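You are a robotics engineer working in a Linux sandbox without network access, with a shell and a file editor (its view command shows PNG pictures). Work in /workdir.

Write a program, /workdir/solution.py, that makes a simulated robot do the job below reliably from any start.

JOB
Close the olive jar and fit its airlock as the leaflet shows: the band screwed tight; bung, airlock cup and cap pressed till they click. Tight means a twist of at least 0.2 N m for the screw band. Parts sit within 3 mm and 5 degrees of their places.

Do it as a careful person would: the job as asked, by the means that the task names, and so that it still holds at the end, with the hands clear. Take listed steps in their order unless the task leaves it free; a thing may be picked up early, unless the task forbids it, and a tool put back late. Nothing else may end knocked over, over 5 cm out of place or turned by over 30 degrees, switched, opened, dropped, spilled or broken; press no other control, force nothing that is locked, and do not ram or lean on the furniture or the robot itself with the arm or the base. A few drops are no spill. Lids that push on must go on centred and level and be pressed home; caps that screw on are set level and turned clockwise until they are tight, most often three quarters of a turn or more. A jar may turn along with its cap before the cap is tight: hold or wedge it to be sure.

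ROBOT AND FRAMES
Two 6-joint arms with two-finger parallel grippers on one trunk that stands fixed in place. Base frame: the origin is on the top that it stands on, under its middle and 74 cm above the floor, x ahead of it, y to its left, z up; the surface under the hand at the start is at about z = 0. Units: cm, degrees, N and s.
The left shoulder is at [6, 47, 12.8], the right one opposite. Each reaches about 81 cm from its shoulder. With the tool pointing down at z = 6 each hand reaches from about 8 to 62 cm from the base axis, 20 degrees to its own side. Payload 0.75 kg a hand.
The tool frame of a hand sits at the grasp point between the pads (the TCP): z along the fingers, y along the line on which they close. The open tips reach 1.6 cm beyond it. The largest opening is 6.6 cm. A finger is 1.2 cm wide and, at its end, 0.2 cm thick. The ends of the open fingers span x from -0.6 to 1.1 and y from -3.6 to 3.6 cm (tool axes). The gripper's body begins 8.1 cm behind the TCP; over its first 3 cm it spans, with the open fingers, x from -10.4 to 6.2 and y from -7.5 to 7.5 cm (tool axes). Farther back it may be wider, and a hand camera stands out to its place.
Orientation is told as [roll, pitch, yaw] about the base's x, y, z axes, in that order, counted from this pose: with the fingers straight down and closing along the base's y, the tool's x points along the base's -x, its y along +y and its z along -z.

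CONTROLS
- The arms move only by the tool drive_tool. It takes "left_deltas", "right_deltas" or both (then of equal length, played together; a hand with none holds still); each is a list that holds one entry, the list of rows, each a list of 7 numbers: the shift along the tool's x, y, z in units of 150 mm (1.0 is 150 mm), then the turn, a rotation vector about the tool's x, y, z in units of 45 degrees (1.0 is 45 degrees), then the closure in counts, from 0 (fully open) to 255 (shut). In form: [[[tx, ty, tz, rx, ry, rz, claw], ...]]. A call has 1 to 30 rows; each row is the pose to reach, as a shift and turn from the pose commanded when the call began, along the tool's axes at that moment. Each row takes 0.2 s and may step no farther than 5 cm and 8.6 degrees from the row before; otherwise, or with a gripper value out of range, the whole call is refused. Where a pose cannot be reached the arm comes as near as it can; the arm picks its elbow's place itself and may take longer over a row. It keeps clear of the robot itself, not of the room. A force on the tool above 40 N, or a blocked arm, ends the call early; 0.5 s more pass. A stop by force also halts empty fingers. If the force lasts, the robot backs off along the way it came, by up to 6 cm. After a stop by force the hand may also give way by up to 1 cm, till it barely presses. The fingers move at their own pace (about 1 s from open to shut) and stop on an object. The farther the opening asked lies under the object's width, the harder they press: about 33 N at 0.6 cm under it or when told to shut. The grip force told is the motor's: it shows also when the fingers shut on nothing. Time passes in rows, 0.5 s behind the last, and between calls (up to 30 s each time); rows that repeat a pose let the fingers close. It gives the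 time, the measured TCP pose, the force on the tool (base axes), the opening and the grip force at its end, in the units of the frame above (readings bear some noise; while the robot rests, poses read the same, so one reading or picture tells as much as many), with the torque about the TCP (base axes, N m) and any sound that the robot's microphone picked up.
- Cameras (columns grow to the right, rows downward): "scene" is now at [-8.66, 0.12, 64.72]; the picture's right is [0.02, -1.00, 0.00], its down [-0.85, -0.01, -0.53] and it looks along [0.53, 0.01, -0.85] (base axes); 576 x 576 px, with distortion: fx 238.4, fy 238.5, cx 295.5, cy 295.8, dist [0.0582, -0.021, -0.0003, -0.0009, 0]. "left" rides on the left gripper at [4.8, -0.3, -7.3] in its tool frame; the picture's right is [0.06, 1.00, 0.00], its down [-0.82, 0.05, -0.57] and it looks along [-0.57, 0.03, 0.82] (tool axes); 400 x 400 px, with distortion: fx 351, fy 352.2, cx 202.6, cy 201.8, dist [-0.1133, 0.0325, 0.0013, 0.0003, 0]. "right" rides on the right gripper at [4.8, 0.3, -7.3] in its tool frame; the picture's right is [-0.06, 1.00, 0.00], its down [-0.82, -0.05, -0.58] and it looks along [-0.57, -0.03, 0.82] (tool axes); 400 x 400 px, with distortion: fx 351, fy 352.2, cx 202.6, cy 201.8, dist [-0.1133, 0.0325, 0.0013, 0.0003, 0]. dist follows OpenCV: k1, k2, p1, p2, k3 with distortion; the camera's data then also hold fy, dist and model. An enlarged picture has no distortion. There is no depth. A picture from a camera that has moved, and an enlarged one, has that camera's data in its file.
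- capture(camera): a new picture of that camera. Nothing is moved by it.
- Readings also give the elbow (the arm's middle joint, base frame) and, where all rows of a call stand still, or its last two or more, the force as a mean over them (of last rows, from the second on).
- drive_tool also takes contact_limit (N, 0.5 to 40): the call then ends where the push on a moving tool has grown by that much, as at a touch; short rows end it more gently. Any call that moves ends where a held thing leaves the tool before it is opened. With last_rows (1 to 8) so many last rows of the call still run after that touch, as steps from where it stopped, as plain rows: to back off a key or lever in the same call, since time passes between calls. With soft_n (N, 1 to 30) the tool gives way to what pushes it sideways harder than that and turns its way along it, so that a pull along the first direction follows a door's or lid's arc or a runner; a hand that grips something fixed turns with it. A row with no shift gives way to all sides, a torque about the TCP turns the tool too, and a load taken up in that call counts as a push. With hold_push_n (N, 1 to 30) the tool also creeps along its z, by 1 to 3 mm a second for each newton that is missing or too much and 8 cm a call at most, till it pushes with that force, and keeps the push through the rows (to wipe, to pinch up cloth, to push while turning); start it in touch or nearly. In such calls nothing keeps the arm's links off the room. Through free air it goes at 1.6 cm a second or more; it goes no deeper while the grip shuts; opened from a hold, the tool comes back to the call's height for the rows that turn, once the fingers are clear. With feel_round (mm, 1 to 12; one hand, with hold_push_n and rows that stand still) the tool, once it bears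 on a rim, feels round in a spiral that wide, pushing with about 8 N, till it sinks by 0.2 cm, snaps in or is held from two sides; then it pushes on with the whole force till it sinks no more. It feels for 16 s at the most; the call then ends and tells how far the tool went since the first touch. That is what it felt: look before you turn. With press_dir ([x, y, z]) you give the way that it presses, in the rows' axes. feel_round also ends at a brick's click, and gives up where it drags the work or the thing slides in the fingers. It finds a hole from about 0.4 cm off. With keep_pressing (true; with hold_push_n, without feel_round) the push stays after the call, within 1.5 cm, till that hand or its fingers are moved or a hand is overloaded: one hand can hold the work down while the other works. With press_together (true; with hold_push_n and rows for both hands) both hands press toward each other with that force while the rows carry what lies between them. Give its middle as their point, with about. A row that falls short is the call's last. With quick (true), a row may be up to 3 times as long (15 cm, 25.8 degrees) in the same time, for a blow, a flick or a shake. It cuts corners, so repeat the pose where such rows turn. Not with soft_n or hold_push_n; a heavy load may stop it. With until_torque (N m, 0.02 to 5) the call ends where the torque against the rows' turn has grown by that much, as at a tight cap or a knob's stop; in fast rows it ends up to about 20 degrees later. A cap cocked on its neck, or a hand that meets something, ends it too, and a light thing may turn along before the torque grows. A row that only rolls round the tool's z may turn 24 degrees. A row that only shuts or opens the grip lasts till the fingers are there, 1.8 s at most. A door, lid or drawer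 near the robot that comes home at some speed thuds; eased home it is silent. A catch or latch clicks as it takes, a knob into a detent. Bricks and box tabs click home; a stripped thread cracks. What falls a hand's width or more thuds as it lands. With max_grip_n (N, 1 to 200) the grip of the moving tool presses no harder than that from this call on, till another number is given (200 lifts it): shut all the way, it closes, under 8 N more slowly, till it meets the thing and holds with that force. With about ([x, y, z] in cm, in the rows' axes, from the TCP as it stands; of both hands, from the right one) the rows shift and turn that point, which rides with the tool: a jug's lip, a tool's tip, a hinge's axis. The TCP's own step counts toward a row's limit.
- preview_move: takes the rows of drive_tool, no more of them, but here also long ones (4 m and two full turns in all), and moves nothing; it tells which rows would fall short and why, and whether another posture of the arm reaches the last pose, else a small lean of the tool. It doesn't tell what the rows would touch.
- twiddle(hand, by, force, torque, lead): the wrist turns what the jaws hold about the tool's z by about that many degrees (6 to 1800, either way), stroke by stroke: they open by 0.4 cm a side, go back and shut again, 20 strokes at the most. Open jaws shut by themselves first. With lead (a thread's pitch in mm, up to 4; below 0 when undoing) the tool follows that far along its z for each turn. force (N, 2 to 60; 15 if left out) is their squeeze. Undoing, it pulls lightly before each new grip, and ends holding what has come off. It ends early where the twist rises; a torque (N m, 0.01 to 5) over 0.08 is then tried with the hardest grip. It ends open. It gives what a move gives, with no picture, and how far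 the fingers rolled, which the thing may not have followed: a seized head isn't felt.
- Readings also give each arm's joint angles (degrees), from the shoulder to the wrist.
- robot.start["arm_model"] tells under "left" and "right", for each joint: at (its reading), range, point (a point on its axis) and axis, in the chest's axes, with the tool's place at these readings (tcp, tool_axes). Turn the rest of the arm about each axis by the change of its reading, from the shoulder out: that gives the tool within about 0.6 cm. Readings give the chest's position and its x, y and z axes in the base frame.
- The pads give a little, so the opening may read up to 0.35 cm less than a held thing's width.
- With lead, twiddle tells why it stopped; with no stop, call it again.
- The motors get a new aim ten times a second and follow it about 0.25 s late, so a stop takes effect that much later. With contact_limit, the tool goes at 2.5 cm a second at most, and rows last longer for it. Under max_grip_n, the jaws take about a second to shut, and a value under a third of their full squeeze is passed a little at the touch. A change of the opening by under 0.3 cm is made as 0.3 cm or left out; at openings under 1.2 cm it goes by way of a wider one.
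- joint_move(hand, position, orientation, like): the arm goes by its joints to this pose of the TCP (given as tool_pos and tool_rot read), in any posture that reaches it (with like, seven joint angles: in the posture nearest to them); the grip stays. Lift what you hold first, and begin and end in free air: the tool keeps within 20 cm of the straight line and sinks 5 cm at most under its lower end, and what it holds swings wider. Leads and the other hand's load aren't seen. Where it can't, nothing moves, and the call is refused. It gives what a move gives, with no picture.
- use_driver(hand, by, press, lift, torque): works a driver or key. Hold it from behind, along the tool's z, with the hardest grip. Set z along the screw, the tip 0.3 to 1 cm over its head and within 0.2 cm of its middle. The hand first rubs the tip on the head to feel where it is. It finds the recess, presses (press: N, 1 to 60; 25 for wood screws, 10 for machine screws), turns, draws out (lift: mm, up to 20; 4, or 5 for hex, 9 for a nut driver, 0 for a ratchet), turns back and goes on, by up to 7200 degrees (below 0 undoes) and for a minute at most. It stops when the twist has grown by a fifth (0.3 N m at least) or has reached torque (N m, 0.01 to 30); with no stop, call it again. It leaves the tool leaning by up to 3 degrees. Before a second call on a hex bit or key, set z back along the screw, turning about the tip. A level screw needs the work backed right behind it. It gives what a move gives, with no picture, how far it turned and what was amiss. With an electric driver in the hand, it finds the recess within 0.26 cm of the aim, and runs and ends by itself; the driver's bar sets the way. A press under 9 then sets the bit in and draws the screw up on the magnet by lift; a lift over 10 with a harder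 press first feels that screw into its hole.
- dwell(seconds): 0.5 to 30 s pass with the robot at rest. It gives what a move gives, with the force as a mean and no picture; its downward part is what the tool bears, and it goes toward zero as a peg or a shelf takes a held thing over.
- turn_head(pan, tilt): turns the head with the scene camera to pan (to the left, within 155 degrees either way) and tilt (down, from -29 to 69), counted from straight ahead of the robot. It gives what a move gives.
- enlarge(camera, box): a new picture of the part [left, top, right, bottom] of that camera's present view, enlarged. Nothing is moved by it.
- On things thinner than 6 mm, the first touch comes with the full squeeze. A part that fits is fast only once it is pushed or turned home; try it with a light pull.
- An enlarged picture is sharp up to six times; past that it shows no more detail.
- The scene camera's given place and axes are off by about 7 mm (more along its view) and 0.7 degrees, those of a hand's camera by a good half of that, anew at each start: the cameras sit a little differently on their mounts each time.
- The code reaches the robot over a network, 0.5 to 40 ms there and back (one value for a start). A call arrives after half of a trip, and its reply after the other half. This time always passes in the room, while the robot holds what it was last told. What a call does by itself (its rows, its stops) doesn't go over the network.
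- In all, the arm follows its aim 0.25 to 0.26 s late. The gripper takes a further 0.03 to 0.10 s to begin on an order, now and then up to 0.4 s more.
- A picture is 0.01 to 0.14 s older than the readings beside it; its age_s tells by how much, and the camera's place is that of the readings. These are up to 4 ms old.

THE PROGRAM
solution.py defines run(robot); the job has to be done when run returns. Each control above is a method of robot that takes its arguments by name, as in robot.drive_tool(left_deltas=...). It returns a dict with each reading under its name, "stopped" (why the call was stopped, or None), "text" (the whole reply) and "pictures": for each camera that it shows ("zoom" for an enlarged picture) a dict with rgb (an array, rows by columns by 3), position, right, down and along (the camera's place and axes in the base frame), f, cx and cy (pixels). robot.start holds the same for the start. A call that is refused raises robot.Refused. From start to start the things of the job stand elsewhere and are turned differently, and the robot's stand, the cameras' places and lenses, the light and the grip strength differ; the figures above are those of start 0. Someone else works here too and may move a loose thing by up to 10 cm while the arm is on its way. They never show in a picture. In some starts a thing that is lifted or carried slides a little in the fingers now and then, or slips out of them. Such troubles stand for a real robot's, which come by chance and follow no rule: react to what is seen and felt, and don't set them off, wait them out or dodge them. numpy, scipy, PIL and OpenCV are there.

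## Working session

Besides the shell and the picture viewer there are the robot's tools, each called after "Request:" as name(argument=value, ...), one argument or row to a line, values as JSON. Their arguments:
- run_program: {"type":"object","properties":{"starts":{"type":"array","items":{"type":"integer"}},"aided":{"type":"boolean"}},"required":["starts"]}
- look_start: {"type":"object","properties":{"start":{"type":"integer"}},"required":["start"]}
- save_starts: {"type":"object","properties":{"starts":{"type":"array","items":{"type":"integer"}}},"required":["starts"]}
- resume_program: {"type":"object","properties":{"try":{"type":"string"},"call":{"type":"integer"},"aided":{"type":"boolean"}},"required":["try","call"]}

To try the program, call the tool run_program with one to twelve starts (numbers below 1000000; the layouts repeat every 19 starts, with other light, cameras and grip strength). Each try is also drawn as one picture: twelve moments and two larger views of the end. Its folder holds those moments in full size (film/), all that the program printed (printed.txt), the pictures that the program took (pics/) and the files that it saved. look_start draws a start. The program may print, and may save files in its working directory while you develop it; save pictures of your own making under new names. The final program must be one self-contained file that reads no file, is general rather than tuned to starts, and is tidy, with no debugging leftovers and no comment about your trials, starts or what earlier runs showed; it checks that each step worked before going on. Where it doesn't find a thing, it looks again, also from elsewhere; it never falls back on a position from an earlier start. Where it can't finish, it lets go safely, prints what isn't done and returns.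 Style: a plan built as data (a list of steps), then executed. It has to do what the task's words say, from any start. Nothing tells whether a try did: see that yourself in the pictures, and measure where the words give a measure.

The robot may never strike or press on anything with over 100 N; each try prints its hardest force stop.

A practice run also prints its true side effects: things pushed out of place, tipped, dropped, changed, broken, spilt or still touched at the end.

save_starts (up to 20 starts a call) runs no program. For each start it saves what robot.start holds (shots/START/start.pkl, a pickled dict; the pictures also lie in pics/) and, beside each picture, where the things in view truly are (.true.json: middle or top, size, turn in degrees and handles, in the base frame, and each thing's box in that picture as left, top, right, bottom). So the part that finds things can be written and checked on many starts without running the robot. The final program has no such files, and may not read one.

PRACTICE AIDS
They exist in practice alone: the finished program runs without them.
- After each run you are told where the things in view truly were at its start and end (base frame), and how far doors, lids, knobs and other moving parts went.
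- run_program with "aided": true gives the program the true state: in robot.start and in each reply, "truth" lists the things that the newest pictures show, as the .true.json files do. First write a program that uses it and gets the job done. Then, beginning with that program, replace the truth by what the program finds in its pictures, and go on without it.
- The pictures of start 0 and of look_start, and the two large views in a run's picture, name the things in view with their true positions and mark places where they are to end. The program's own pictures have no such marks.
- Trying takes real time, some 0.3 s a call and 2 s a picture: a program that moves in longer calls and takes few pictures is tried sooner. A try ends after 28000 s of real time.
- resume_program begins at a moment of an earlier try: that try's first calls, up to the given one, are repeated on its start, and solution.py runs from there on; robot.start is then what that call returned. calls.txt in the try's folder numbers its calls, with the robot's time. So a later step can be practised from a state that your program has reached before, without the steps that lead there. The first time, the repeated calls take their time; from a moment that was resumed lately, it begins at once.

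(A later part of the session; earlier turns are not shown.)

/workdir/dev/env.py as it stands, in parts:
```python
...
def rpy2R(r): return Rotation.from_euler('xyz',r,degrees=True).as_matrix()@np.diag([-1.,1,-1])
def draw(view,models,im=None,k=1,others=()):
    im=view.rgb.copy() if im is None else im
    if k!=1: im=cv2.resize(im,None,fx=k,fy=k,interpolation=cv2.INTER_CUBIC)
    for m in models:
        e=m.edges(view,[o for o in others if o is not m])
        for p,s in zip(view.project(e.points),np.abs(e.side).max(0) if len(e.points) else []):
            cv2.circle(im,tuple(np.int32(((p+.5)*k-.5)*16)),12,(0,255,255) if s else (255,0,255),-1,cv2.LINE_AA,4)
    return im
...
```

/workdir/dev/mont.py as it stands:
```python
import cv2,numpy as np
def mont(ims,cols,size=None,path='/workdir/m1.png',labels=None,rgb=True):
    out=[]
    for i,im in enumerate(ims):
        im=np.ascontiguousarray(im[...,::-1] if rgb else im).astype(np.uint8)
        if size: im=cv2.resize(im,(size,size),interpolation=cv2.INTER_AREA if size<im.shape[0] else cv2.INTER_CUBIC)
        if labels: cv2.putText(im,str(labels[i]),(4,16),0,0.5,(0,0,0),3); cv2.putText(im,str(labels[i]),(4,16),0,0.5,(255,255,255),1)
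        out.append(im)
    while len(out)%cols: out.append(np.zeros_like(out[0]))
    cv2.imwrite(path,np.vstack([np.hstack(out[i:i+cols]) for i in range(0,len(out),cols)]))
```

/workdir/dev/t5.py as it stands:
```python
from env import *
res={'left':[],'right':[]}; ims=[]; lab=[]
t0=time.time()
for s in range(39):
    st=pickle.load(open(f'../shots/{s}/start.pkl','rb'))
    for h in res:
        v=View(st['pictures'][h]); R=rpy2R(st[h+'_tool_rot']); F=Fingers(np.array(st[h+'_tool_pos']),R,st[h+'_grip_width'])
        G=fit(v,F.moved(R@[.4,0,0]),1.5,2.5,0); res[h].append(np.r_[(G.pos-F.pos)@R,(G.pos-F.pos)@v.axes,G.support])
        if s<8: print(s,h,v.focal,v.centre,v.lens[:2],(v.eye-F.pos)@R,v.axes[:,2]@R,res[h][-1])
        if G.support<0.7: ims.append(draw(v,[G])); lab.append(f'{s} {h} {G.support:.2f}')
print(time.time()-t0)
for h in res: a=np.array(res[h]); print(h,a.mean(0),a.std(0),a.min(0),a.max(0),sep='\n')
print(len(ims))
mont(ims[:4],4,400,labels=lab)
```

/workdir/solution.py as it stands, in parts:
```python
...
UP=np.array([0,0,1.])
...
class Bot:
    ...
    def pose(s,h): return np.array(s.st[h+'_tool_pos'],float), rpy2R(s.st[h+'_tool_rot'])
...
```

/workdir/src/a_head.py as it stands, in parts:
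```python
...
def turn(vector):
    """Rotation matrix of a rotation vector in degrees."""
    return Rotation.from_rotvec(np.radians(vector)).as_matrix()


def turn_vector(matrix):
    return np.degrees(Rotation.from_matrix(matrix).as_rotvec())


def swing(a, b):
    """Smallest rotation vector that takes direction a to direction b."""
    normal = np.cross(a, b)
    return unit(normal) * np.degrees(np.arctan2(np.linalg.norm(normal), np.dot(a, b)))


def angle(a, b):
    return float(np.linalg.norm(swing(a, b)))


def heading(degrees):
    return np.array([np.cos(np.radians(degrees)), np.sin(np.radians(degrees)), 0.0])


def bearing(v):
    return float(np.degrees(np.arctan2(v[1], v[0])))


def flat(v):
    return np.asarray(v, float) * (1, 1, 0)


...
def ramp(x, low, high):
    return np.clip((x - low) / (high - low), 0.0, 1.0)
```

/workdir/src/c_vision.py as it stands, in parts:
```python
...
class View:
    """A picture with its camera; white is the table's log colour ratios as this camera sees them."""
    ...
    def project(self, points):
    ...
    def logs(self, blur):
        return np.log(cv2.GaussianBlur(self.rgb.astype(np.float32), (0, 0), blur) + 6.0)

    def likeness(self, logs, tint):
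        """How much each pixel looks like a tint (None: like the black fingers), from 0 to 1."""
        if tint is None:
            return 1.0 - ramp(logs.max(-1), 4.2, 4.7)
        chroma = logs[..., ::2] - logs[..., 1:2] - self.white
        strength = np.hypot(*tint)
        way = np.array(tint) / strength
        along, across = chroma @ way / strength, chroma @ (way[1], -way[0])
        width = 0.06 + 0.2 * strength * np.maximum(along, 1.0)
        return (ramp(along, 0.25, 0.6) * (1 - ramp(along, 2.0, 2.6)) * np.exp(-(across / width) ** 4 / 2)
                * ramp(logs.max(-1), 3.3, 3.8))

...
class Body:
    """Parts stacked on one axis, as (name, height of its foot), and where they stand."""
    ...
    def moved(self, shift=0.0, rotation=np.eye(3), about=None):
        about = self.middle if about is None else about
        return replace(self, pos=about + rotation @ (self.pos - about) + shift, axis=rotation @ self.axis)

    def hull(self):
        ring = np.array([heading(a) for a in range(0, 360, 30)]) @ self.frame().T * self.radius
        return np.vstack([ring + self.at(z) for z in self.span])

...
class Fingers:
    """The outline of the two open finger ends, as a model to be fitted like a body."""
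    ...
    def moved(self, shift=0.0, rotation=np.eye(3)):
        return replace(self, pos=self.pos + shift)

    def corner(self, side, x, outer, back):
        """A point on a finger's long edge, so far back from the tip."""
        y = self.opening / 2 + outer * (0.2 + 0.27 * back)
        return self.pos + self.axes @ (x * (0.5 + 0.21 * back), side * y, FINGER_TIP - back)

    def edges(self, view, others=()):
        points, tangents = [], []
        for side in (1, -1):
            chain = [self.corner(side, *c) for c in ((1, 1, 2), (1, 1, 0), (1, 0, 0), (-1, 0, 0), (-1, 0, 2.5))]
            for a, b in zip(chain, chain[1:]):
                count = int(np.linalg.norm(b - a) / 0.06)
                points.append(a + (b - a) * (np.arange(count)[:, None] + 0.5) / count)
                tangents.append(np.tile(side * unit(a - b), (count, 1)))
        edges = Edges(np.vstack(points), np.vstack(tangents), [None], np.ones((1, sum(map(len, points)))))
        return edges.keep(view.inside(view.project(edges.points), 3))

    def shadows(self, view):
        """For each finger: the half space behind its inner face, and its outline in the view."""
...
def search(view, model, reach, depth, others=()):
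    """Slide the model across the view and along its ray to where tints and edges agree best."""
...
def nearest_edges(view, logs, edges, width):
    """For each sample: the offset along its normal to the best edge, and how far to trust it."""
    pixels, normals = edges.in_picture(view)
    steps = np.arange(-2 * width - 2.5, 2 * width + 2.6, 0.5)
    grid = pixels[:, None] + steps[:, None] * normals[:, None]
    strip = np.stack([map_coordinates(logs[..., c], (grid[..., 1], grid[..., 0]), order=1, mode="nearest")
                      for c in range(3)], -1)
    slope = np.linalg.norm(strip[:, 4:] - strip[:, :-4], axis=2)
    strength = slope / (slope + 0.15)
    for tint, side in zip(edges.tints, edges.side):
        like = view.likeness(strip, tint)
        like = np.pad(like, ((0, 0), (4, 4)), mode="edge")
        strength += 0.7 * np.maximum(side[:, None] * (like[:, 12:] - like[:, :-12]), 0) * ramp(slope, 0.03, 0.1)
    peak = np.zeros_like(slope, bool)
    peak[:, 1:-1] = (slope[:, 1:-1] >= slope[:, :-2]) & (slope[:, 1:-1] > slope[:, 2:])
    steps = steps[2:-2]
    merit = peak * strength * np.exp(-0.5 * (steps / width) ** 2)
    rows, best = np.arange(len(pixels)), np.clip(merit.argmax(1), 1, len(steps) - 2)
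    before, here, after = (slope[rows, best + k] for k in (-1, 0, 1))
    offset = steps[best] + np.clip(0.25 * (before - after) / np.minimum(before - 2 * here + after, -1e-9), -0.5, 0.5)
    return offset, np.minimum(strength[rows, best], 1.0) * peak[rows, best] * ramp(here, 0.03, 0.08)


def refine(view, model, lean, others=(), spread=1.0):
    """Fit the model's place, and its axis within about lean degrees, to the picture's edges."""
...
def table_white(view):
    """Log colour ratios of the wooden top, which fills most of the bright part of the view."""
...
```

View /workdir/m1.png

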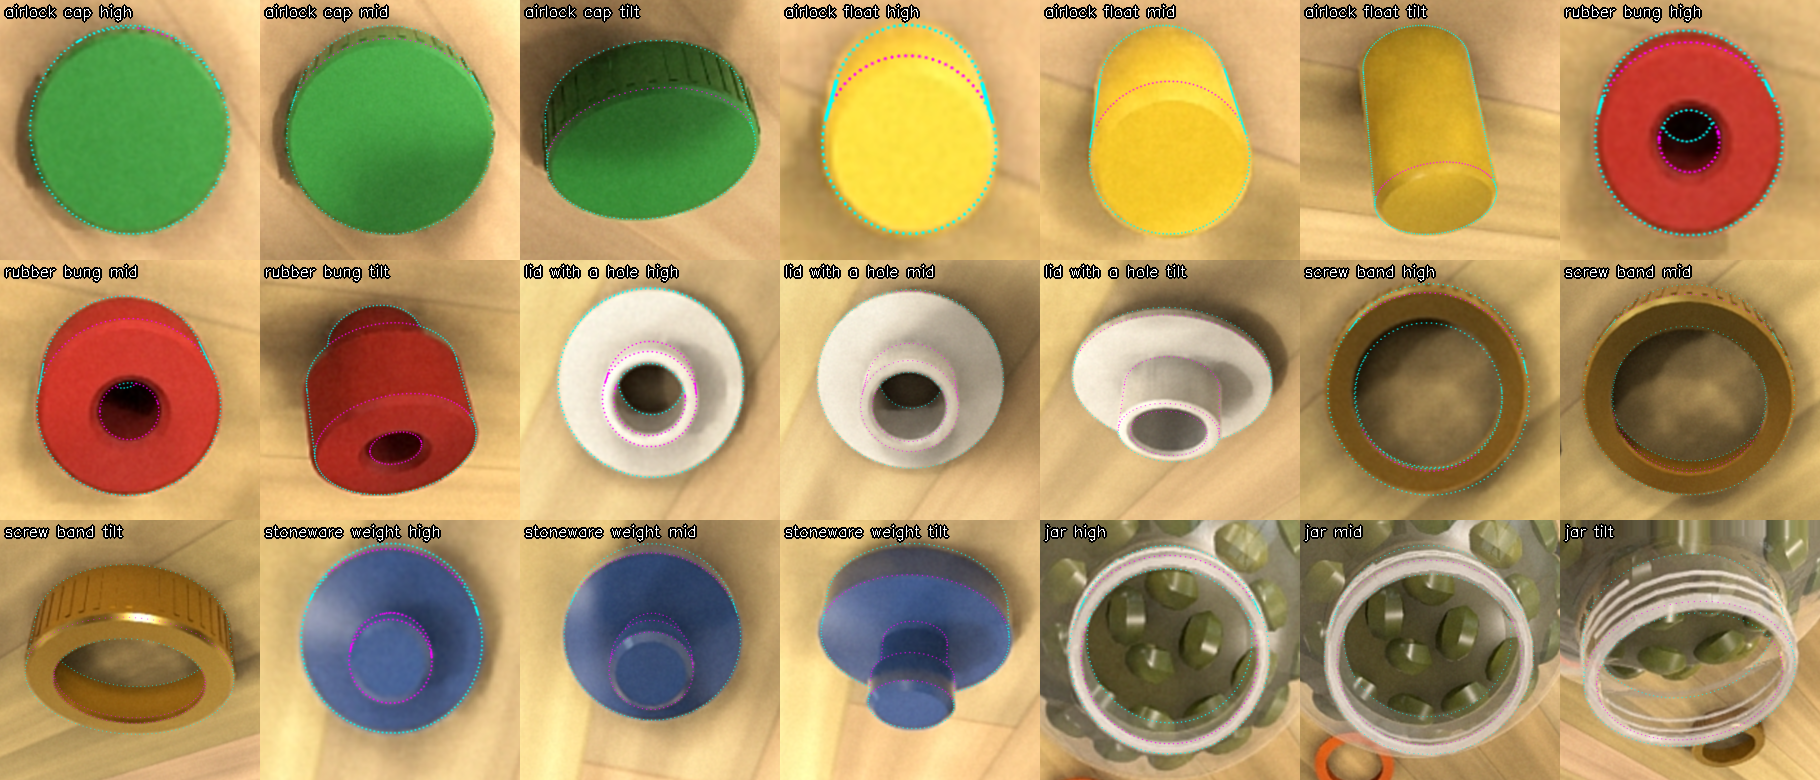

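```bash
cd /workdir/dev; sed -i 's/tangents.append(np.tile(side \* unit(a - b), (count, 1)))/tangents.append(np.tile(side * unit(b - a), (count, 1)))/' ../src/c_vision.py
cat > t7.py <<'EOF'
from env import *
ims=[];lab=[]
for s,h in ((7,'right'),(11,'left'),(2,'right'),(5,'right')):
    st=pickle.load(open(f'../shots/{s}/start.pkl','rb'))
    v=View(st['pictures'][h]); R=rpy2R(st[h+'_tool_rot']); F=Fingers(np.array(st[h+'_tool_pos']),R,st[h+'_grip_width'])
    S=search(v,F.moved(R@[.4,0,0]),1.5,2.5); G=refine(v,S,0); print(st[h+'_grip_width'],(S.pos-F.pos)@R,(G.pos-F.pos)@R, v.rgb[200,20],v.rgb[200,380])
    im=draw(v,[S],k=4,im=cv2.convertScaleAbs(v.rgb,alpha=1.8))
    for side in(-1,1):
        c=v.project(G.corner(side,0,0,.5))*4; ims.append(cv2.getRectSubPix(im,(400,400),tuple(map(float,c)))); lab.append(s)
mont(ims,4,400,labels=lab)
EOF
python3 t7.py
```

```text
6.6 [ 0.75  0.27 -0.75] [ 0.71  0.29 -0.96] [55 39 33] [48 33 24]
6.61 [ 0.89  0.23 -0.39] [ 0.86  0.19 -0.44] [50 45 38] [30 29 23]
6.61 [-0.12  0.34  0.68] [-0.1   0.33  0.75] [56 50 40] [40 34 26]
6.6 [ 1.05  0.1  -0.92] [ 1.04  0.11 -0.66] [53 48 40] [46 41 36]
```

View /workdir/m1.png

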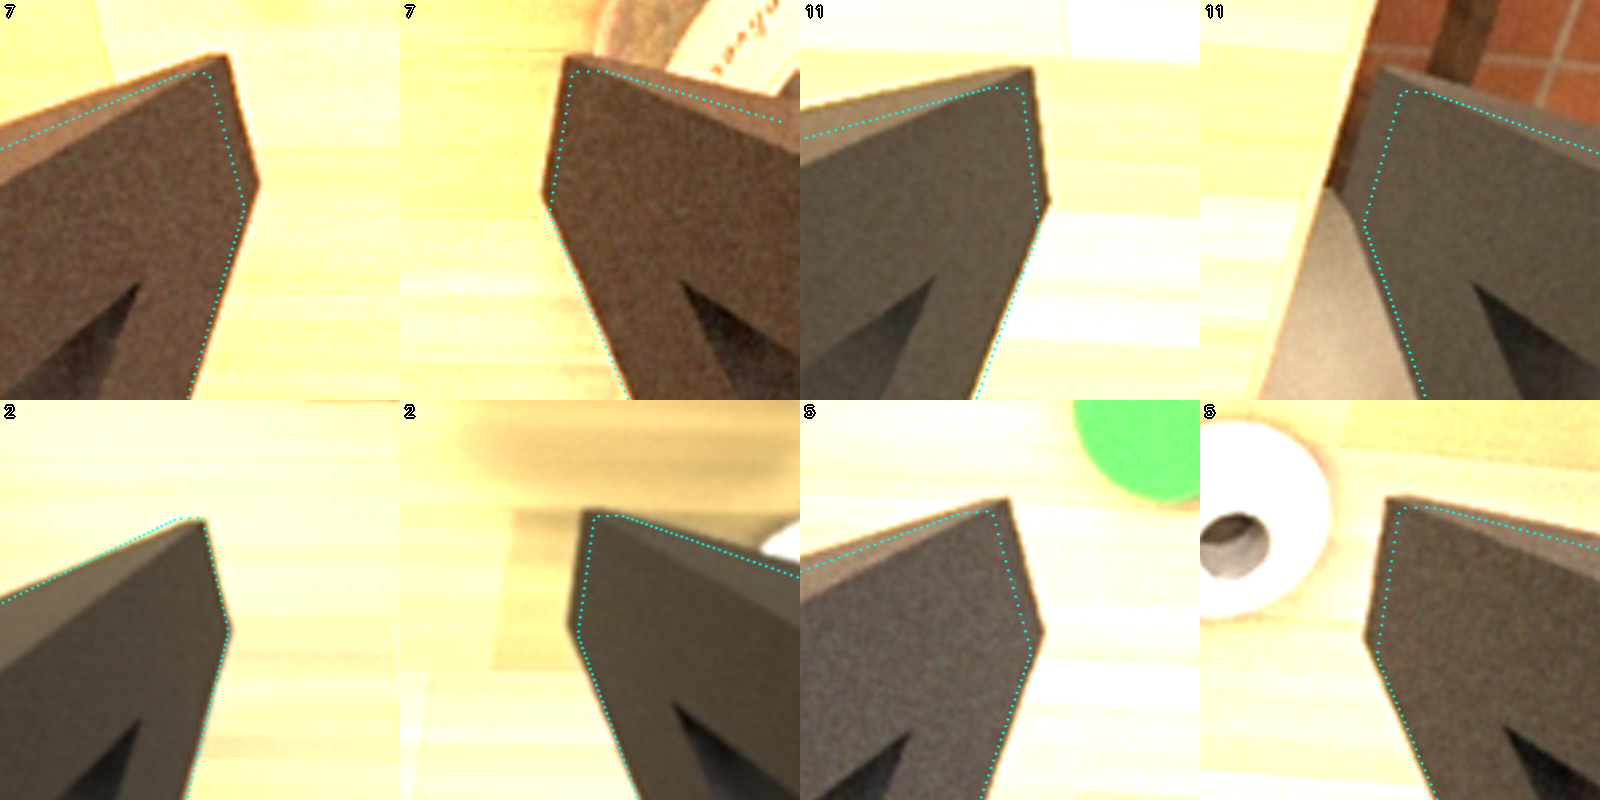

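```bash
cd /workdir/dev; python3 - <<'EOF'
p='../src/c_vision.py'; s=open(p).read()
s=s.replace("return 1.0 - ramp(logs.max(-1), 4.2, 4.7)","return 1.0 - ramp(logs.max(-1), 4.45, 5.0)")
s=s.replace("""    slope = np.linalg.norm(strip[:, 4:] - strip[:, :-4], axis=2)
    strength = slope / (slope + 0.15)
""","""    contrast = np.linalg.norm(strip[:, 4:] - strip[:, :-4], axis=2)
    slope = np.linalg.norm(np.exp(strip[:, 4:]) - np.exp(strip[:, :-4]), axis=2)
    strength = contrast / (contrast + 0.15)
""")
s=s.replace("* ramp(slope, 0.03, 0.1)","* ramp(contrast, 0.03, 0.1)").replace("* ramp(here, 0.03, 0.08)","* ramp(contrast[rows, best], 0.03, 0.08)")
s=s.replace("return replace(self, pos=self.pos + shift)","return replace(self, pos=self.middle + rotation @ (self.pos - self.middle) + shift, axes=rotation @ self.axes)")
open(p,'w').write(s)
EOF
sed -i 's/1.5,2.5,0); res\[h\].append(np.r_\[(G.pos-F.pos)@R,(G.pos-F.pos)@v.axes,G.support\])/1.5,2.5,0.5); res[h].append(np.r_[(G.pos-F.pos)@R,(G.pos-F.pos)@v.axes,turn_vector(G.axes@R.T)@v.axes,G.support])/; /if s<8/d' t5.py; python3 t5.py
```

```text
14.51762080192566
left
[ 0.49 -0.04 -0.1  -0.01 -0.35 -0.37 -0.87  0.01  0.09  0.97]
[0.4  0.22 0.49 0.22 0.3  0.56 0.15 0.13 0.25 0.05]
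[-0.34 -0.52 -1.16 -0.45 -0.87 -1.56 -1.05 -0.35 -0.38  0.79]
[ 1.19  0.33  0.79  0.34  0.26  0.8  -0.44  0.33  0.55  1.  ]
right
[ 0.51  0.05 -0.02  0.02 -0.41 -0.31 -0.92 -0.02 -0.12  0.99]
[0.35 0.23 0.46 0.23 0.21 0.54 0.13 0.16 0.25 0.02]
[-0.16 -0.57 -1.16 -0.59 -0.93 -1.45 -1.11 -0.52 -0.72  0.92]
[ 1.37  0.43  0.91  0.4   0.09  0.8  -0.55  0.18  0.54  1.  ]
0Traceback (most recent call last):
  File "/workdir/dev/t5.py", line 13, in <module>
    mont(ims[:4],4,400,labels=lab)
    ~~~~^^^^^^^^^^^^^^^^^^^^^^^^^^
  File "/workdir/dev/mont.py", line 10, in mont
    cv2.imwrite(path,np.vstack([np.hstack(out[i:i+cols]) for i in range(0,len(out),cols)]))
                     ~~~~~~~~~^^^^^^^^^^^^^^^^^^^^^^^^^^^^^^^^^^^^^^^^^^^^^^^^^^^^^^^^^^^^
    return _nx.concatenate(arrs, 0, dtype=dtype, casting=casting)
           ~~~~~~~~~~~~~~~^^^^^^^^^^^^^^^^^^^^^^^^^^^^^^^^^^^^^^^
ValueError: need at least one array to concatenate
```

```bash
cd /workdir/src; cat > d_arm.py <<'EOF'

# ---------------------------------------------------------------- the arms

TOOL_DOWN = np.diag([-1.0, 1.0, -1.0])
UPPER_ARM, FOREARM, HAND_LENGTH = np.array([6.0, 0.0, 30.0]), 30.0, 20.0
JOINT_LOW = np.array([-170.0, -95.0, 30.0, -165.0, -100.0, -168.0])
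JOINT_HIGH = np.array([170.0, 66.0, 158.0, 165.0, 121.0, 168.0])
JOINT_SLACK = np.array([1.1, 2.8, 1.7, 1.5, 1.5, 1.5])
FULL_OPENING = 6.6


def tool_axes(azimuth, tilt):
    """Fingers down, leaning by tilt towards the azimuth; they close across it, the camera trails."""
    return turn((0, 0, azimuth)) @ turn((0, -tilt, 0)) @ TOOL_DOWN


class Arm:
    """Kinematics of one arm."""

    def __init__(self, side, shoulder):
        self.side, self.shoulder = side, np.array(shoulder, float)
        self.sense = -1.0 if side == "left" else 1.0

    def chain(self, q):
        """Elbow, wrist, TCP, tool axes and the six joint axes."""
        waist = turn((0, 0, self.sense * q[0]))
        elbow = self.shoulder + waist @ turn((0, q[1], 0)) @ UPPER_ARM
        forearm = waist @ turn((0, q[1] + q[2], 0)) @ turn((0, 0, self.sense * q[3]))
        wrist = elbow + FOREARM * forearm[:, 2]
        axes = forearm @ turn((0, q[4], 0)) @ turn((0, 0, self.sense * q[5]))
        hinges = [self.sense * UP, waist[:, 1], waist[:, 1], self.sense * forearm[:, 2], forearm[:, 1],
                  self.sense * axes[:, 2]]
        return elbow, wrist, wrist + HAND_LENGTH * axes[:, 2], axes, np.array(hinges)

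    def forward(self, q):
        return self.chain(q)[2:4]

    def jacobian(self, q):
        """Shift (cm) and turn (degrees) of the TCP for a degree of each joint."""
        elbow, wrist, tcp, _, hinges = self.chain(q)
        pivots = np.array([self.shoulder, self.shoulder, elbow, wrist, wrist, wrist])
        return np.column_stack([np.radians(np.cross(hinges, tcp - pivots)), hinges]).T

    def inverse(self, pos, axes):
        """Joint angles with the elbow up and the wrist bent down, or None if they are out of range."""
        reach = pos - HAND_LENGTH * axes[:, 2] - self.shoulder
        upper, distance = np.linalg.norm(UPPER_ARM), np.linalg.norm(reach)
        if not 5.0 < distance < upper + FOREARM:
            return None
        crook = angle(UP, UPPER_ARM)
        bend = np.degrees(np.arccos((distance ** 2 - upper ** 2 - FOREARM ** 2) / (2 * upper * FOREARM)))
        lift = np.degrees(np.arccos((distance ** 2 + upper ** 2 - FOREARM ** 2) / (2 * upper * distance)))
        q = [self.sense * bearing(reach), angle(UP, reach) - lift - crook, bend + crook]
        rest = (turn((0, 0, bearing(reach))) @ turn((0, q[1] + q[2], 0))).T @ axes
        q += [self.sense * bearing(rest[:, 2]), angle(UP, rest[:, 2]), self.sense * bearing(rest[2] * (-1, 1, 0))]
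        q = np.array(q)
        return q if np.all((q >= JOINT_LOW) & (q <= JOINT_HIGH)) else None


class Hand(Arm):
    """One arm with its gripper and camera, driven through the robot's calls."""

    def __init__(self, link, side):
        model = link.robot.start["arm_model"][side]
        super().__init__(side, np.add(model["point"][1], link.state["chest position"]))
        self.link, self.claw = link, 0.0
        self.white = np.array([0.18, -0.38])
        self.mount = np.array([-0.5, 0.0, 0.0])
        self.lean = np.eye(3)
        self.offset = np.zeros(3)

    def reading(self, name):
        return self.link.state[f"{self.side}_{name}"]

    @property
    def pos(self):
        return np.array(self.reading("tool_pos"), float)

    @property
    def axes(self):
        return Rotation.from_euler("xyz", self.reading("tool_rot"), degrees=True).as_matrix() @ TOOL_DOWN

    @property
    def joints(self):
        return np.delete(np.array(self.reading("joint angles"), float), 2)

    @property
    def opening(self):
        return float(self.reading("grip_width"))

    def fingers(self):
        return Fingers(self.pos, self.axes, self.opening)

    def play(self, poses, **options):
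        """Run through poses, given against the present reading; gives the last reply."""
        for first in range(0, len(poses), 30):
            pos, axes = (self.pos, self.axes) if first == 0 else poses[first - 1]
            rows = [[*(axes.T @ (p - pos) / 15.0), *(turn_vector(axes.T @ a) / 45.0), self.claw]
                    for p, a in poses[first:first + 30]]
            reply = self.link.call("drive_tool", **{self.side + "_deltas": [np.array(rows).tolist()]}, **options)
            if reply["stopped"]:
                break
        return reply

    def line(self, pos, axes, step=3.0, start=None):
        """Poses along the straight way to a pose."""
        from_pos, from_axes = start or (self.pos, self.axes)
        rotation = turn_vector(axes @ from_axes.T)
        count = int(max(np.linalg.norm(pos - from_pos) / step, np.linalg.norm(rotation) / min(7.0, 5 * step))) + 1
        return [(from_pos + (pos - from_pos) * k / count, turn(rotation * k / count) @ from_axes)
                for k in range(1, count + 1)]

    def shift(self, shift, step=1.5, **options):
        return self.play(self.line(self.pos + shift, self.axes, step), **options)

    def stroke(self, pos, axes):
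        """Come down on a pose with every joint sliding the same way each time, so that friction repeats."""
        q = self.inverse(pos, axes)
        jacobian = self.jacobian(self.joints if q is None else q)
        way = np.where(np.linalg.lstsq(jacobian, np.r_[-UP, 0, 0, 0], rcond=1e-3)[0] < -0.5, -1.0, 1.0)
        way[1] = 1.0
        way[3] = -1.0 if jacobian[:3, 0] @ jacobian[:3, 3] > 0 else 1.0
        back = -jacobian @ (way * JOINT_SLACK)
        high = (pos + flat(back[:3]) + max(back[2], 2.0) * UP, turn(back[3:]) @ axes)
        return self.play(self.line(*high) + [high] + self.line(pos, axes, 0.8, high))

    def grip(self, opening, force=200.0):
        self.claw = float(np.clip(255.0 * (1 - opening / FULL_OPENING), 0, 255))
        return self.play([(self.pos, self.axes)] * 3, max_grip_n=force)

    def view(self, points=None):
        """A picture from the hand, enlarged round the given points."""
        view = self.camera(self.link.picture(self.side) if points is None else self.close_up(points))
        view.fingers = self.fingers().shadows(view)
        return view

    def camera(self, picture):
        return View(picture, self.white, self.axes @ self.mount)

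    def whole_view(self):
        """The camera as it stands now, without a new picture."""
        view = View(self.link.robot.start["pictures"][self.side])
        pos, axes = self.link.start_poses[self.side]
        view.eye = self.pos + self.axes @ (axes.T @ (view.eye - pos) + self.mount)
        view.axes = self.axes @ axes.T @ view.axes
        return view

    def close_up(self, points):
        view = self.whole_view()
        return self.link.picture(self.side, frame_round(view.project(points), view.size, 100))


def frame_round(pixels, size, least):
    """A square box inside the picture that holds the pixels."""
    low, high = np.clip(pixels.min(0), 0, size), np.clip(pixels.max(0), 0, size)
    side = int(np.clip((high - low).max(), least, size.min()))
    corner = np.clip((low + high - side) / 2, 0, size - side).astype(int)
    return [int(v) for v in (*corner, *(corner + side))]


class Link:
    """The robot, with its latest readings."""

    def __init__(self, robot):
        self.robot, self.state = robot, dict(robot.start)
        self.hands = {side: Hand(self, side) for side in ("left", "right")}
        self.start_poses = {side: (hand.pos, hand.axes) for side, hand in self.hands.items()}

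    def call(self, name, **arguments):
        reply = getattr(self.robot, name)(**arguments)
        self.state.update(reply)
        return reply

    def picture(self, camera, box=None):
        if box is None:
            return self.call("capture", camera=camera)["pictures"][camera]
        return self.call("enlarge", camera=camera, box=box)["pictures"]["zoom"]

EOF
cd ../dev; cat > dbg.py <<'EOF'

import pickle, sys, time
np.set_printoptions(precision=2, suppress=True, linewidth=160)
LOG=open('log.txt','w'); SAVED=[]
def pr(*a): print(*a,file=LOG,flush=True)
KEY={'olive jar':'jar','stoneware weight':'weight','rubber seal':'seal','lid with a hole':'lid','airlock float':'float','screw band':'band','rubber bung':'bung','airlock cup':'cup','airlock cap':'cap','airlock holder':'holder','leaflet':'leaflet'}
def keep(tag,view,**kw):
    SAVED.append(dict(tag=tag,view=dict(vars(view)),**{k:(dict(vars(v)) if hasattr(v,'pos') else v) for k,v in kw.items()}))
def dump(): pickle.dump(SAVED,open('saved.pkl','wb'))
def show(h,tag=''):
    s=h.link.state
    pr(tag,'t',s['t'],'p',h.pos,'F',h.reading('contact_force'),'M',h.reading('moment'),'w',h.opening,h.reading('grasp_force'),'STOP '+str(s['stopped']) if s['stopped'] else '')
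def go(h,p,R):
    h.play(h.line(np.array(p,float),R)); h.stroke(np.array(p,float),R)
def calib(h):
    v=h.view(); h.white=table_white(v); F=h.fingers(); G=fit(v,F,1.5,2.5,0.5)
    h.mount=h.mount-(G.pos-F.pos)@h.axes; pr('mount',h.side,h.mount,G.support,h.white)
def servo(h,B,point,tilt,az,clear,reach=2.5):
    """look at B (in read frame), go so that the tcp is clear above point(B)"""
    v=h.view(np.vstack([B.hull()+d for d in np.vstack([np.eye(3),-np.eye(3)])*reach*.8]))
    G=fit(v,B,reach,reach*.8,3); keep('pick '+B.parts[0][0],v,body=G)
    L=turn(swing(G.axis,UP)); d=L@(G.at(point)-h.pos); R=L.T@tool_axes(az,tilt)
    pr(' servo',B.parts[0][0],'d',d,'lean',swing(G.axis,UP),'sup',round(G.support,2))
    p=h.pos+d
    if clear is not None: h.stroke(p+clear*UP,R)
    return replace(G,pos=h.pos+L.T@(p-h.pos)-point*G.axis),p
EOF
cat > e4.py <<'EOF'
def run(robot):
    L=Link(robot); T={KEY[t['name']]:t for t in robot.start['truth']}
    GR={'weight':(2.6,12),'seal':(1.75,4),'lid':(2.6,12),'band':(2.1,12),'bung':(2.6,8),'float':(3.2,8),'cap':(1.8,8)}
    def home(h): go(h,h.shoulder*[1,1,0]+[22,0,0]+[0,h.sense*16,26],tool_axes(h.sense*36,0))
    try:
        for h in L.hands.values(): home(h); calib(h)
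        h=L.hands['right']
        for w in (5,3.3,2,1,0,6.6):
            h.grip(w); show(h,f'open {w}'); keep(f'open {w}',h.view(),fingers=h.fingers())
        for side,names in (('right',['cap','float','bung']),('left',['lid','band','weight','seal'])):
            h=L.hands[side]; o=L.hands['left' if side=='right' else 'right']
            for n in names:
                c=np.array(T[n]['centre'])*[1,1,0]; az=bearing(c-h.shoulder); z,f=GR[n]
                if n=='seal': az=-35
                B=Body(((n,0),),c)
                go(h,c+[0,0,24],tool_axes(az,0)); go(h,c+[0,0,z+6],tool_axes(az,0))
                B,p=servo(h,B,z,0,az,3); B,p=servo(h,B,z,0,az,2.5,1); B,p=servo(h,B,z,0,az,None,1)
                h.shift(p-h.pos,0.6); show(h,'down'); B,_=servo(h,replace(B,pos=h.pos-z*B.axis),z,0,az,None,1)
                h.grip(0,f); show(h,'shut '+n); home_p,home_R=h.pos,h.axes
                h.shift(UP*10); h.play(h.line(c+[0,0,25],h.axes))
                v=h.view(); G=fit(v,replace(B,pos=h.pos-z*B.axis),1,1,5); keep('held '+n,v,body=G,fingers=h.fingers()); pr('held',(G.pos-h.pos)@h.axes,G.axis@h.axes,G.support)
                rel=((G.pos-h.pos)@h.axes,G.axis@h.axes)
                S=np.array([14.,-h.sense*3,27]); azh=bearing(S-h.shoulder); azo=bearing(S-o.shoulder)
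                for tilt in (0,30):
                    go(h,S,tool_axes(azh,tilt))
                    if tilt==0:
                        m=S-UP*(z-SHAPES[n].height/2); go(o,m-heading(azo)*12,tool_axes(azo,55)); go(o,m-heading(azo)*6,tool_axes(azo,55))
                    Bo=Body(((n,0),),h.pos+h.axes@rel[0],h.axes@rel[1])
                    v=o.view(); Go=search(v,Bo,3,3)
                    v=o.view(np.vstack([Go.hull()+d for d in np.vstack([np.eye(3),-np.eye(3)])*.5])); keep(f'side {n} {tilt}',v,body=Go)
                go(o,m-heading(azo)*14,tool_axes(azo,55))
                go(h,home_p+UP*23,home_R); go(h,home_p+UP*3,home_R); h.shift(home_p-h.pos,.6); h.grip(6.6); h.shift(UP*22,3)
                home(o)
            home(h)
    finally: dump()
EOF
cat > mk.sh <<'EOF'
#!/bin/bash
cd /workdir; cat src/[a-y]_*.py dev/dbg.py "${@/#/dev/}" > solution.py; python3 -m py_compile solution.py
EOF
chmod +x mk.sh; ./mk.sh e4.py
cat >> env.py <<'EOF'
def last(n=-1): return sorted(glob.glob('/workdir/runs/*'))[n]
def load(d=None):
    out=pickle.load(open((d or last())+'/saved.pkl','rb'))
    for s in out:
        v=View.__new__(View); v.__dict__.update(s['view']); s['view']=v
        for k,b in s.items():
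            if isinstance(b,dict) and 'parts' in b: s[k]=Body(**b)
            elif isinstance(b,dict) and 'opening' in b: s[k]=Fingers(**b)
    return out
EOF
python3 -c "
from env import *
a=Arm('left',[6,47,12.8]);b=Arm('right',[6,-47,12.8])
for x in (a,b):
  q=np.array([40,10,80,30,70,-50.]); print(x.inverse(*x.forward(q)))
"
```

```text
[ 40.  10.  80.  30.  70. -50.]
[ 40.  10.  80.  30.  70. -50.]
```

Request:
run_program(
  starts=[8],
  aided=true,
)

```text
start 8: the program ran to its end; ended at 409 s after 288 calls; force stops 2, the hardest at 46 N; side effects: none; picture: runs/007_start8/film.png
truly, at the start (base frame, cm): olive jar middle [27.6, -8.0, 8.3], turned -98.0 degrees; stoneware weight middle [12.9, 2.6, 1.3], turned 97.0 degrees; rubber seal middle [38.6, 0.1, 0.4], turned -93.0 degrees; lid with a hole middle [14.3, 29.9, 1.1], turned -12.0 degrees; airlock float middle [26.2, -34.2, 1.7], turned 27.0 degrees; screw band middle [38.4, 15.5, 0.9], turned 5.0 degrees; rubber bung middle [37.5, -32.8, 1.3], turned 27.0 degrees; airlock cup middle [45.3, -8.3, 1.8], turned 167.0 degrees; airlock cap middle [18.8, -21.5, 0.6], turned -34.0 degrees; airlock holder middle [35.5, -21.0, 1.1], turned -90.0 degrees
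truly, at the end (base frame, cm): olive jar middle [27.6, -8.0, 8.3], turned -98.0 degrees; stoneware weight middle [12.9, 2.6, 1.3], turned 97.0 degrees; rubber seal middle [38.6, 0.2, 0.4], turned -88.0 degrees; lid with a hole middle [14.5, 29.3, 1.1], turned -18.0 degrees; airlock float middle [26.2, -34.3, 1.7], turned 27.0 degrees; screw band middle [38.2, 15.5, 0.9], turned 3.0 degrees; rubber bung middle [37.4, -32.8, 1.3], turned 32.0 degrees; airlock cup middle [45.3, -8.3, 1.8], turned 167.0 degrees; airlock cap middle [16.5, -20.0, 0.6], turned -25.0 degrees; airlock holder middle [35.5, -21.0, 1.1], turned -90.0 degrees
```

```bash
cd /workdir/dev; d=$(ls -d ../runs/* | tail -1); cut -c1-150 $d/log.txt; python3 -c "
from env import *
S=[s for s in load() if s['tag'].startswith('side')]
mont([s['view'].rgb[::-1,::-1] for s in S],5,380,labels=[s['tag'] for s in S])
"
```

```text
mount left [ 0.24  0.25 -0.61] 0.9739583134651184 [ 0.16 -0.4 ]
mount right [-0.65 -0.22 -0.16] 0.9789651036262512 [ 0.19 -0.4 ]
open 5 t 8.2 p [ 27.67 -31.23  26.48] F [0.2, -0.3, 2.8] M [-0.08, 0.15, 0.04] w 5.01 0.1 
open 3.3 t 9.6 p [ 27.66 -31.21  26.45] F [0.3, -0.9, 3.2] M [-0.09, 0.18, 0.01] w 3.3 0.1 
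open 2 t 10.9 p [ 27.65 -31.21  26.41] F [-0.6, -2.1, -0.1] M [0.13, -0.04, -0.01] w 1.99 0.0 
open 1 t 12.2 p [ 27.64 -31.2   26.39] F [1.1, 0.6, 2.8] M [-0.06, 0.21, 0.02] w 1.01 0.0 
open 0 t 13.6 p [ 27.61 -31.14  26.35] F [-1.1, 0.2, 1.0] M [-0.08, 0.04, 0.0] w 0.0 25.6 
open 6.6 t 15.5 p [ 27.66 -31.16  26.23] F [0.1, -0.2, 1.5] M [-0.11, 0.06, 0.02] w 6.55 0.1 
 servo cap d [ 0.66  0.35 -6.2 ] lean [ 1.44  3.33 -0.  ] sup 0.91
 servo cap d [-0.05  0.13 -2.87] lean [ 2.18  3.72 -0.  ] sup 0.91
 servo cap d [ 0.04  0.06 -2.51] lean [ 2.45  3.75 -0.  ] sup 0.92
down t 27.1 p [ 19.54 -20.66   2.66] F [0.3, -0.4, -1.3] M [0.25, -0.05, -0.04] w 6.55 0.1 STOP stopped in row 5 (right hand): the force on the tool p
 servo cap d [-0.07 -0.25 -1.03] lean [ 2.34  3.98 -0.  ] sup 0.96
shut cap t 30.2 p [ 19.53 -20.63   2.67] F [-0.5, -2.4, 0.0] M [0.19, 0.0, 0.0] w 4.09 7.4 
held [ 0.99 -0.37  2.25] [ 0.07  0.02 -1.  ] 0.09969581663608551
 servo float d [ 0.56 -0.23 -6.15] lean [ 3.37  3.58 -0.  ] sup 1.0
 servo float d [ 0.09  0.16 -2.92] lean [ 2.88  3.86 -0.  ] sup 0.99
 servo float d [-0.02  0.05 -2.51] lean [ 2.88  3.79 -0.  ] sup 0.99
down t 80.7 p [ 26.74 -34.29   3.04] F [1.0, 0.9, 3.6] M [-0.09, 0.16, -0.01] w 6.55 0.0 
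 servo float d [ 0.09  0.15 -0.01] lean [ 2.29  3.62 -0.  ] sup 0.98
shut float t 85.0 p [ 26.65 -34.31   2.85] F [2.1, 2.0, 5.5] M [-0.03, 0.25, -0.05] w 2.13 8.6 
held [-0.26  0.02  2.87] [ 0.03 -0.01 -1.  ] 1.0
 servo bung d [ 0.41 -0.15 -6.25] lean [ 3.54  3.45 -0.  ] sup 0.95
 servo bung d [ 0.09  0.17 -2.85] lean [ 3.7   2.93 -0.  ] sup 0.85
 servo bung d [-0.07  0.04 -2.48] lean [ 3.61  3.09 -0.  ] sup 0.85
down t 137.8 p [ 37.9  -32.79   2.41] F [1.8, -0.7, 3.1] M [-0.06, 0.21, -0.07] w 6.61 0.0 
 servo bung d [0.15 0.14 0.07] lean [ 3.79  2.05 -0.  ] sup 0.79
shut bung t 141.7 p [ 37.76 -32.79   2.18] F [-3.4, -0.4, 2.9] M [0.14, -0.12, -0.02] w 2.49 5.9 
held [-0.62 -0.03  2.52] [ 0.05 -0.   -1.  ] 1.0
 servo lid d [-0.33 -0.44 -6.35] lean [ 1.73  0.05 -0.  ] sup 0.91
 servo lid d [ 0.06  0.04 -2.91] lean [ 1.83  0.29 -0.  ] sup 0.88
 servo lid d [ 0.01 -0.04 -2.48] lean [ 1.86  0.33 -0.  ] sup 0.87
down t 197.1 p [14.21 29.48  2.43] F [0.5, -0.1, 5.1] M [0.2, 0.13, 0.07] w 6.61 0.0 
 servo lid d [ 0.02 -0.05  0.04] lean [ 2.    0.43 -0.  ] sup 0.85
shut lid t 199.6 p [14.16 29.49  2.22] F [0.4, -3.0, 3.1] M [0.24, 0.04, -0.03] w 4.93 9.9 
held [-0.73  0.01  2.37] [ 0.02  0.   -1.  ] 0.8592548966407776
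 servo band d [ 0.23 -0.36 -5.99] lean [ 0.93 -0.43  0.  ] sup 0.81
 servo band d [-0.06  0.09 -2.93] lean [ 0.95 -0.2   0.  ] sup 0.85
 servo band d [-0.08  0.05 -2.6 ] lean [ 1.55  0.55 -0.  ] sup 0.86
down t 252.0 p [38.5  15.23  1.95] F [0.3, -1.2, 3.5] M [0.13, 0.19, 0.02] w 6.61 0.1 
 servo band d [ 0.1  -0.06 -0.08] lean [ 1.76  1.08 -0.  ] sup 0.86
shut band t 254.4 p [38.41 15.23  1.75] F [1.2, -1.4, 6.1] M [0.2, 0.19, 0.02] w 5.77 9.5 
held [-0.11  0.02  1.72] [ 0.    0.01 -1.  ] 0.7404492497444153
 servo weight d [-0.29 -0.41 -6.16] lean [ 1.57 -0.53  0.  ] sup 0.96
 servo weight d [ 0.1  -0.06 -2.99] lean [ 1.86 -0.25  0.  ] sup 0.96
 servo weight d [-0.08  0.05 -2.49] lean [ 1.69 -0.1   0.  ] sup 0.96
down t 308.2 p [12.74  2.18  2.4 ] F [0.3, -1.7, 2.5] M [0.19, 0.04, 0.0] w 6.55 0.0 
 servo weight d [ 0.03 -0.1   0.04] lean [ 2.04 -0.21  0.  ] sup 0.95
shut weight t 311.3 p [12.7   2.24  2.23] F [0.5, 3.1, 5.2] M [0.0, 0.01, 0.03] w 4.09 10.0 
held [-0.19  0.    2.39] [ 0.02  0.   -1.  ] 0.9015151262283325
 servo seal d [-0.05 -0.35 -6.33] lean [ 0.6  -0.94  0.  ] sup 0.98
 servo seal d [-0.02  0.05 -3.03] lean [ 0.9 -0.7  0. ] sup 0.99
 servo seal d [-0.04 -0.07 -2.27] lean [ 0.89 -0.61  0.  ] sup 0.99
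down t 361.9 p [38.97 -0.31  2.01] F [-0.2, -0.5, 3.2] M [0.21, 0.15, 0.0] w 6.58 0.1 
 servo seal d [-0.05  0.07 -0.24] lean [ 0.92 -0.63  0.  ] sup 0.98
shut seal t 364.8 p [38.76 -0.32  1.62] F [-3.0, 4.1, 1.8] M [-0.15, -0.03, -0.01] w 3.33 2.6 
held [-0.33 -0.73  2.13] [ 0.16  0.12 -0.98] 0.19325363636016846
```

View /workdir/m1.png

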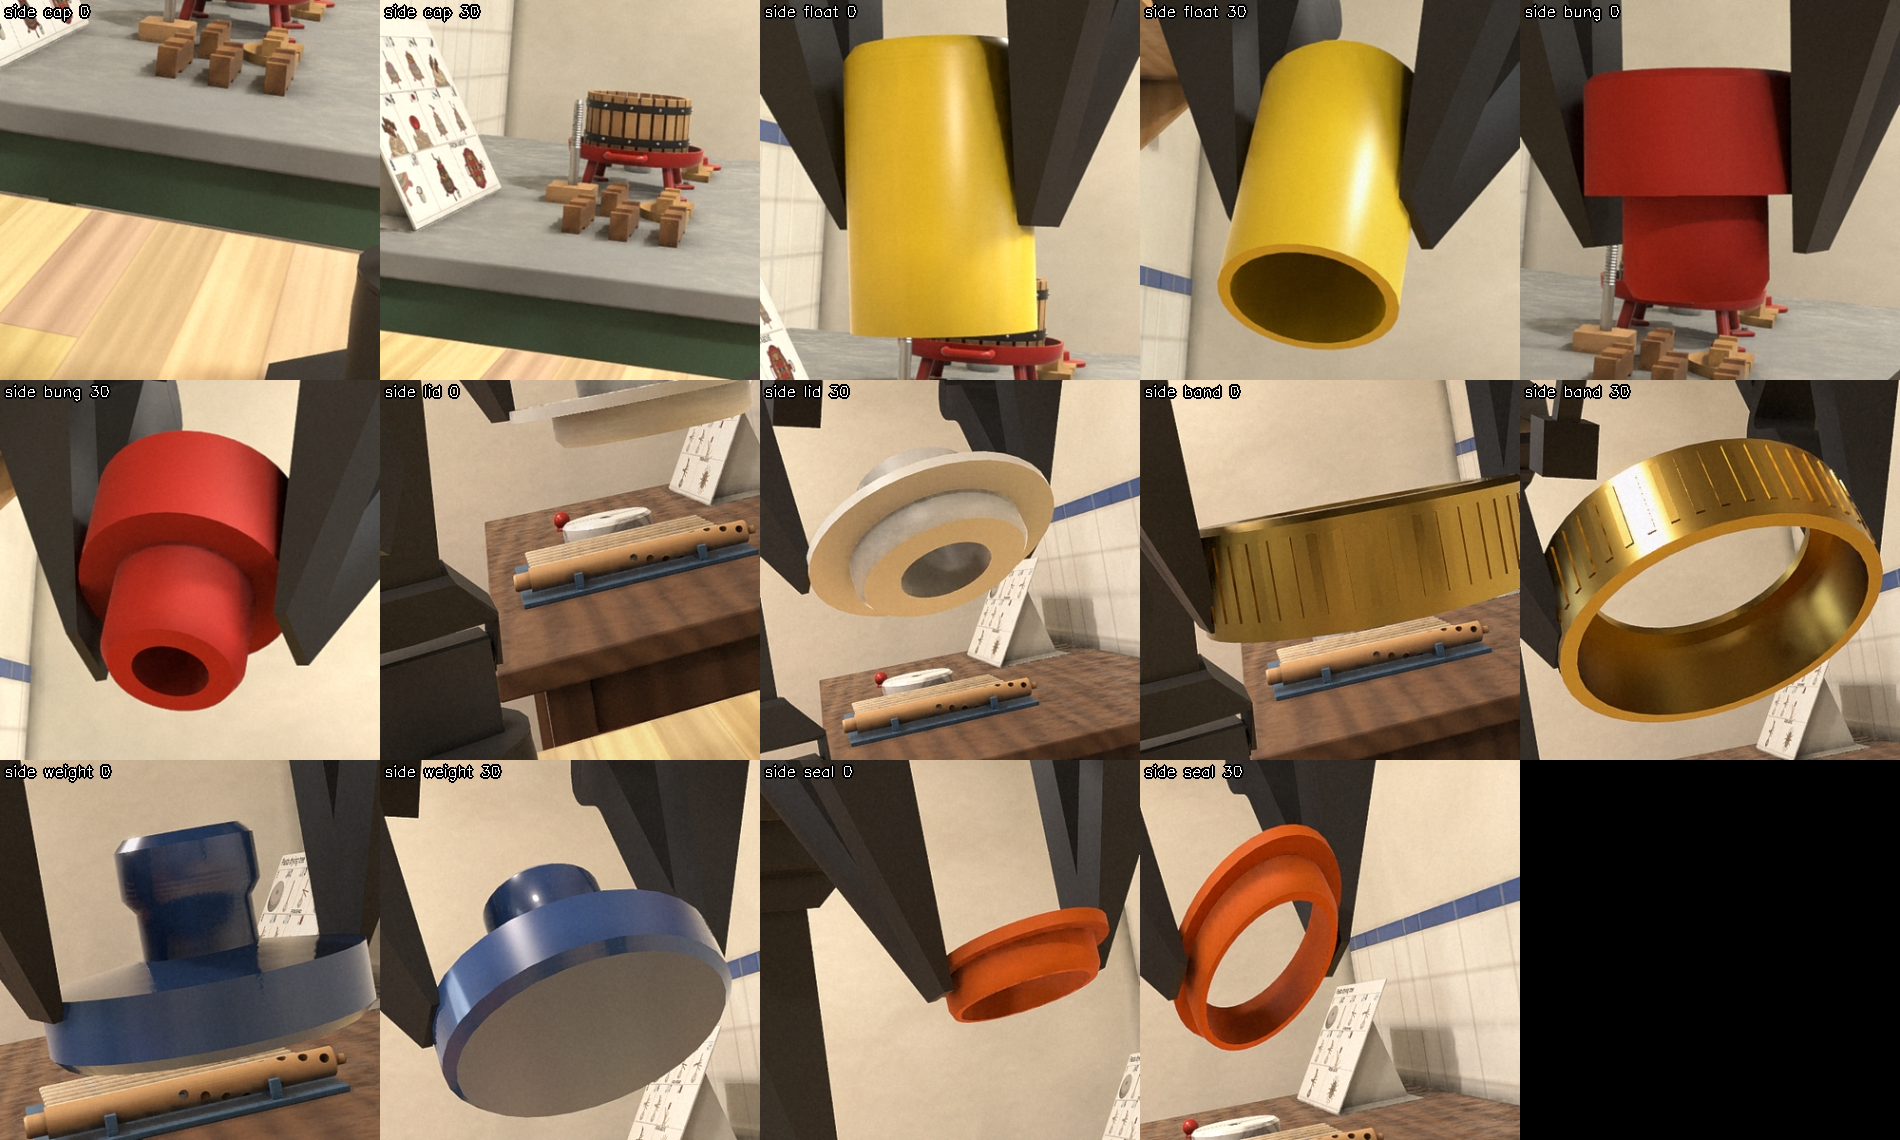

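```bash
cd /workdir/dev; cat > t8.py <<'EOF'
from env import *
S=load()
for s in S:
    if s['tag'].startswith('open'):
        F=s['fingers']; G=fit(s['view'],F,.6,1.5,0.5); print(s['tag'],F.opening,(G.pos-F.pos)@F.axes,(G.pos-F.pos)@s['view'].axes,round(G.support,2))
H=[s for s in S if s['tag'].startswith('held')]
ims=[draw(s['view'],[s['body']]) for s in H]
f=sorted(glob.glob(last()+'/film/*')); print([x.split('/')[-1] for x in f])
ims.append(cv2.resize(cv2.imread(f[1])[200:400,240:440,::-1],(400,400)))
mont(ims,4,400,labels=[s['tag'] for s in H]+[''])
EOF
python3 t8.py; grep -i stop $(ls -d ../runs/* | tail -1)/calls.txt | cut -c1-400; sed -n 20,23p $(ls -d ../runs/* | tail -1)/calls.txt | cut -c1-200
```

```text
open 5 5.01 [ 0.02 -0.03 -0.03] [-0.03  0.01 -0.04] 0.84
open 3.3 3.3 [ 0.03  0.   -0.04] [-0.   -0.01 -0.05] 0.76
open 2 1.99 [ 0.03  0.   -0.09] [-0.    0.02 -0.09] 0.67
open 1 1.01 [ 0.1  -0.   -0.16] [-0.01  0.01 -0.19] 0.62
open 0 0.0 [ 0.04  0.03 -0.16] [ 0.03  0.06 -0.15] 0.63
open 6.6 6.55 [ 0.02 -0.   -0.03] [-0.    0.   -0.04] 0.98
['00_0s.png', '01_23s.png', '02_49s.png', '03_65s.png', '04_91s.png', '05_118s.png', '06_150s.png', '07_189s.png', '08_237s.png', '09_280s.png', '10_348s.png', '11_409s.png']
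20 18.6 s drive_tool
21 20.3 s drive_tool
22 21.8 s drive_tool
23 21.8 s enlarge
```

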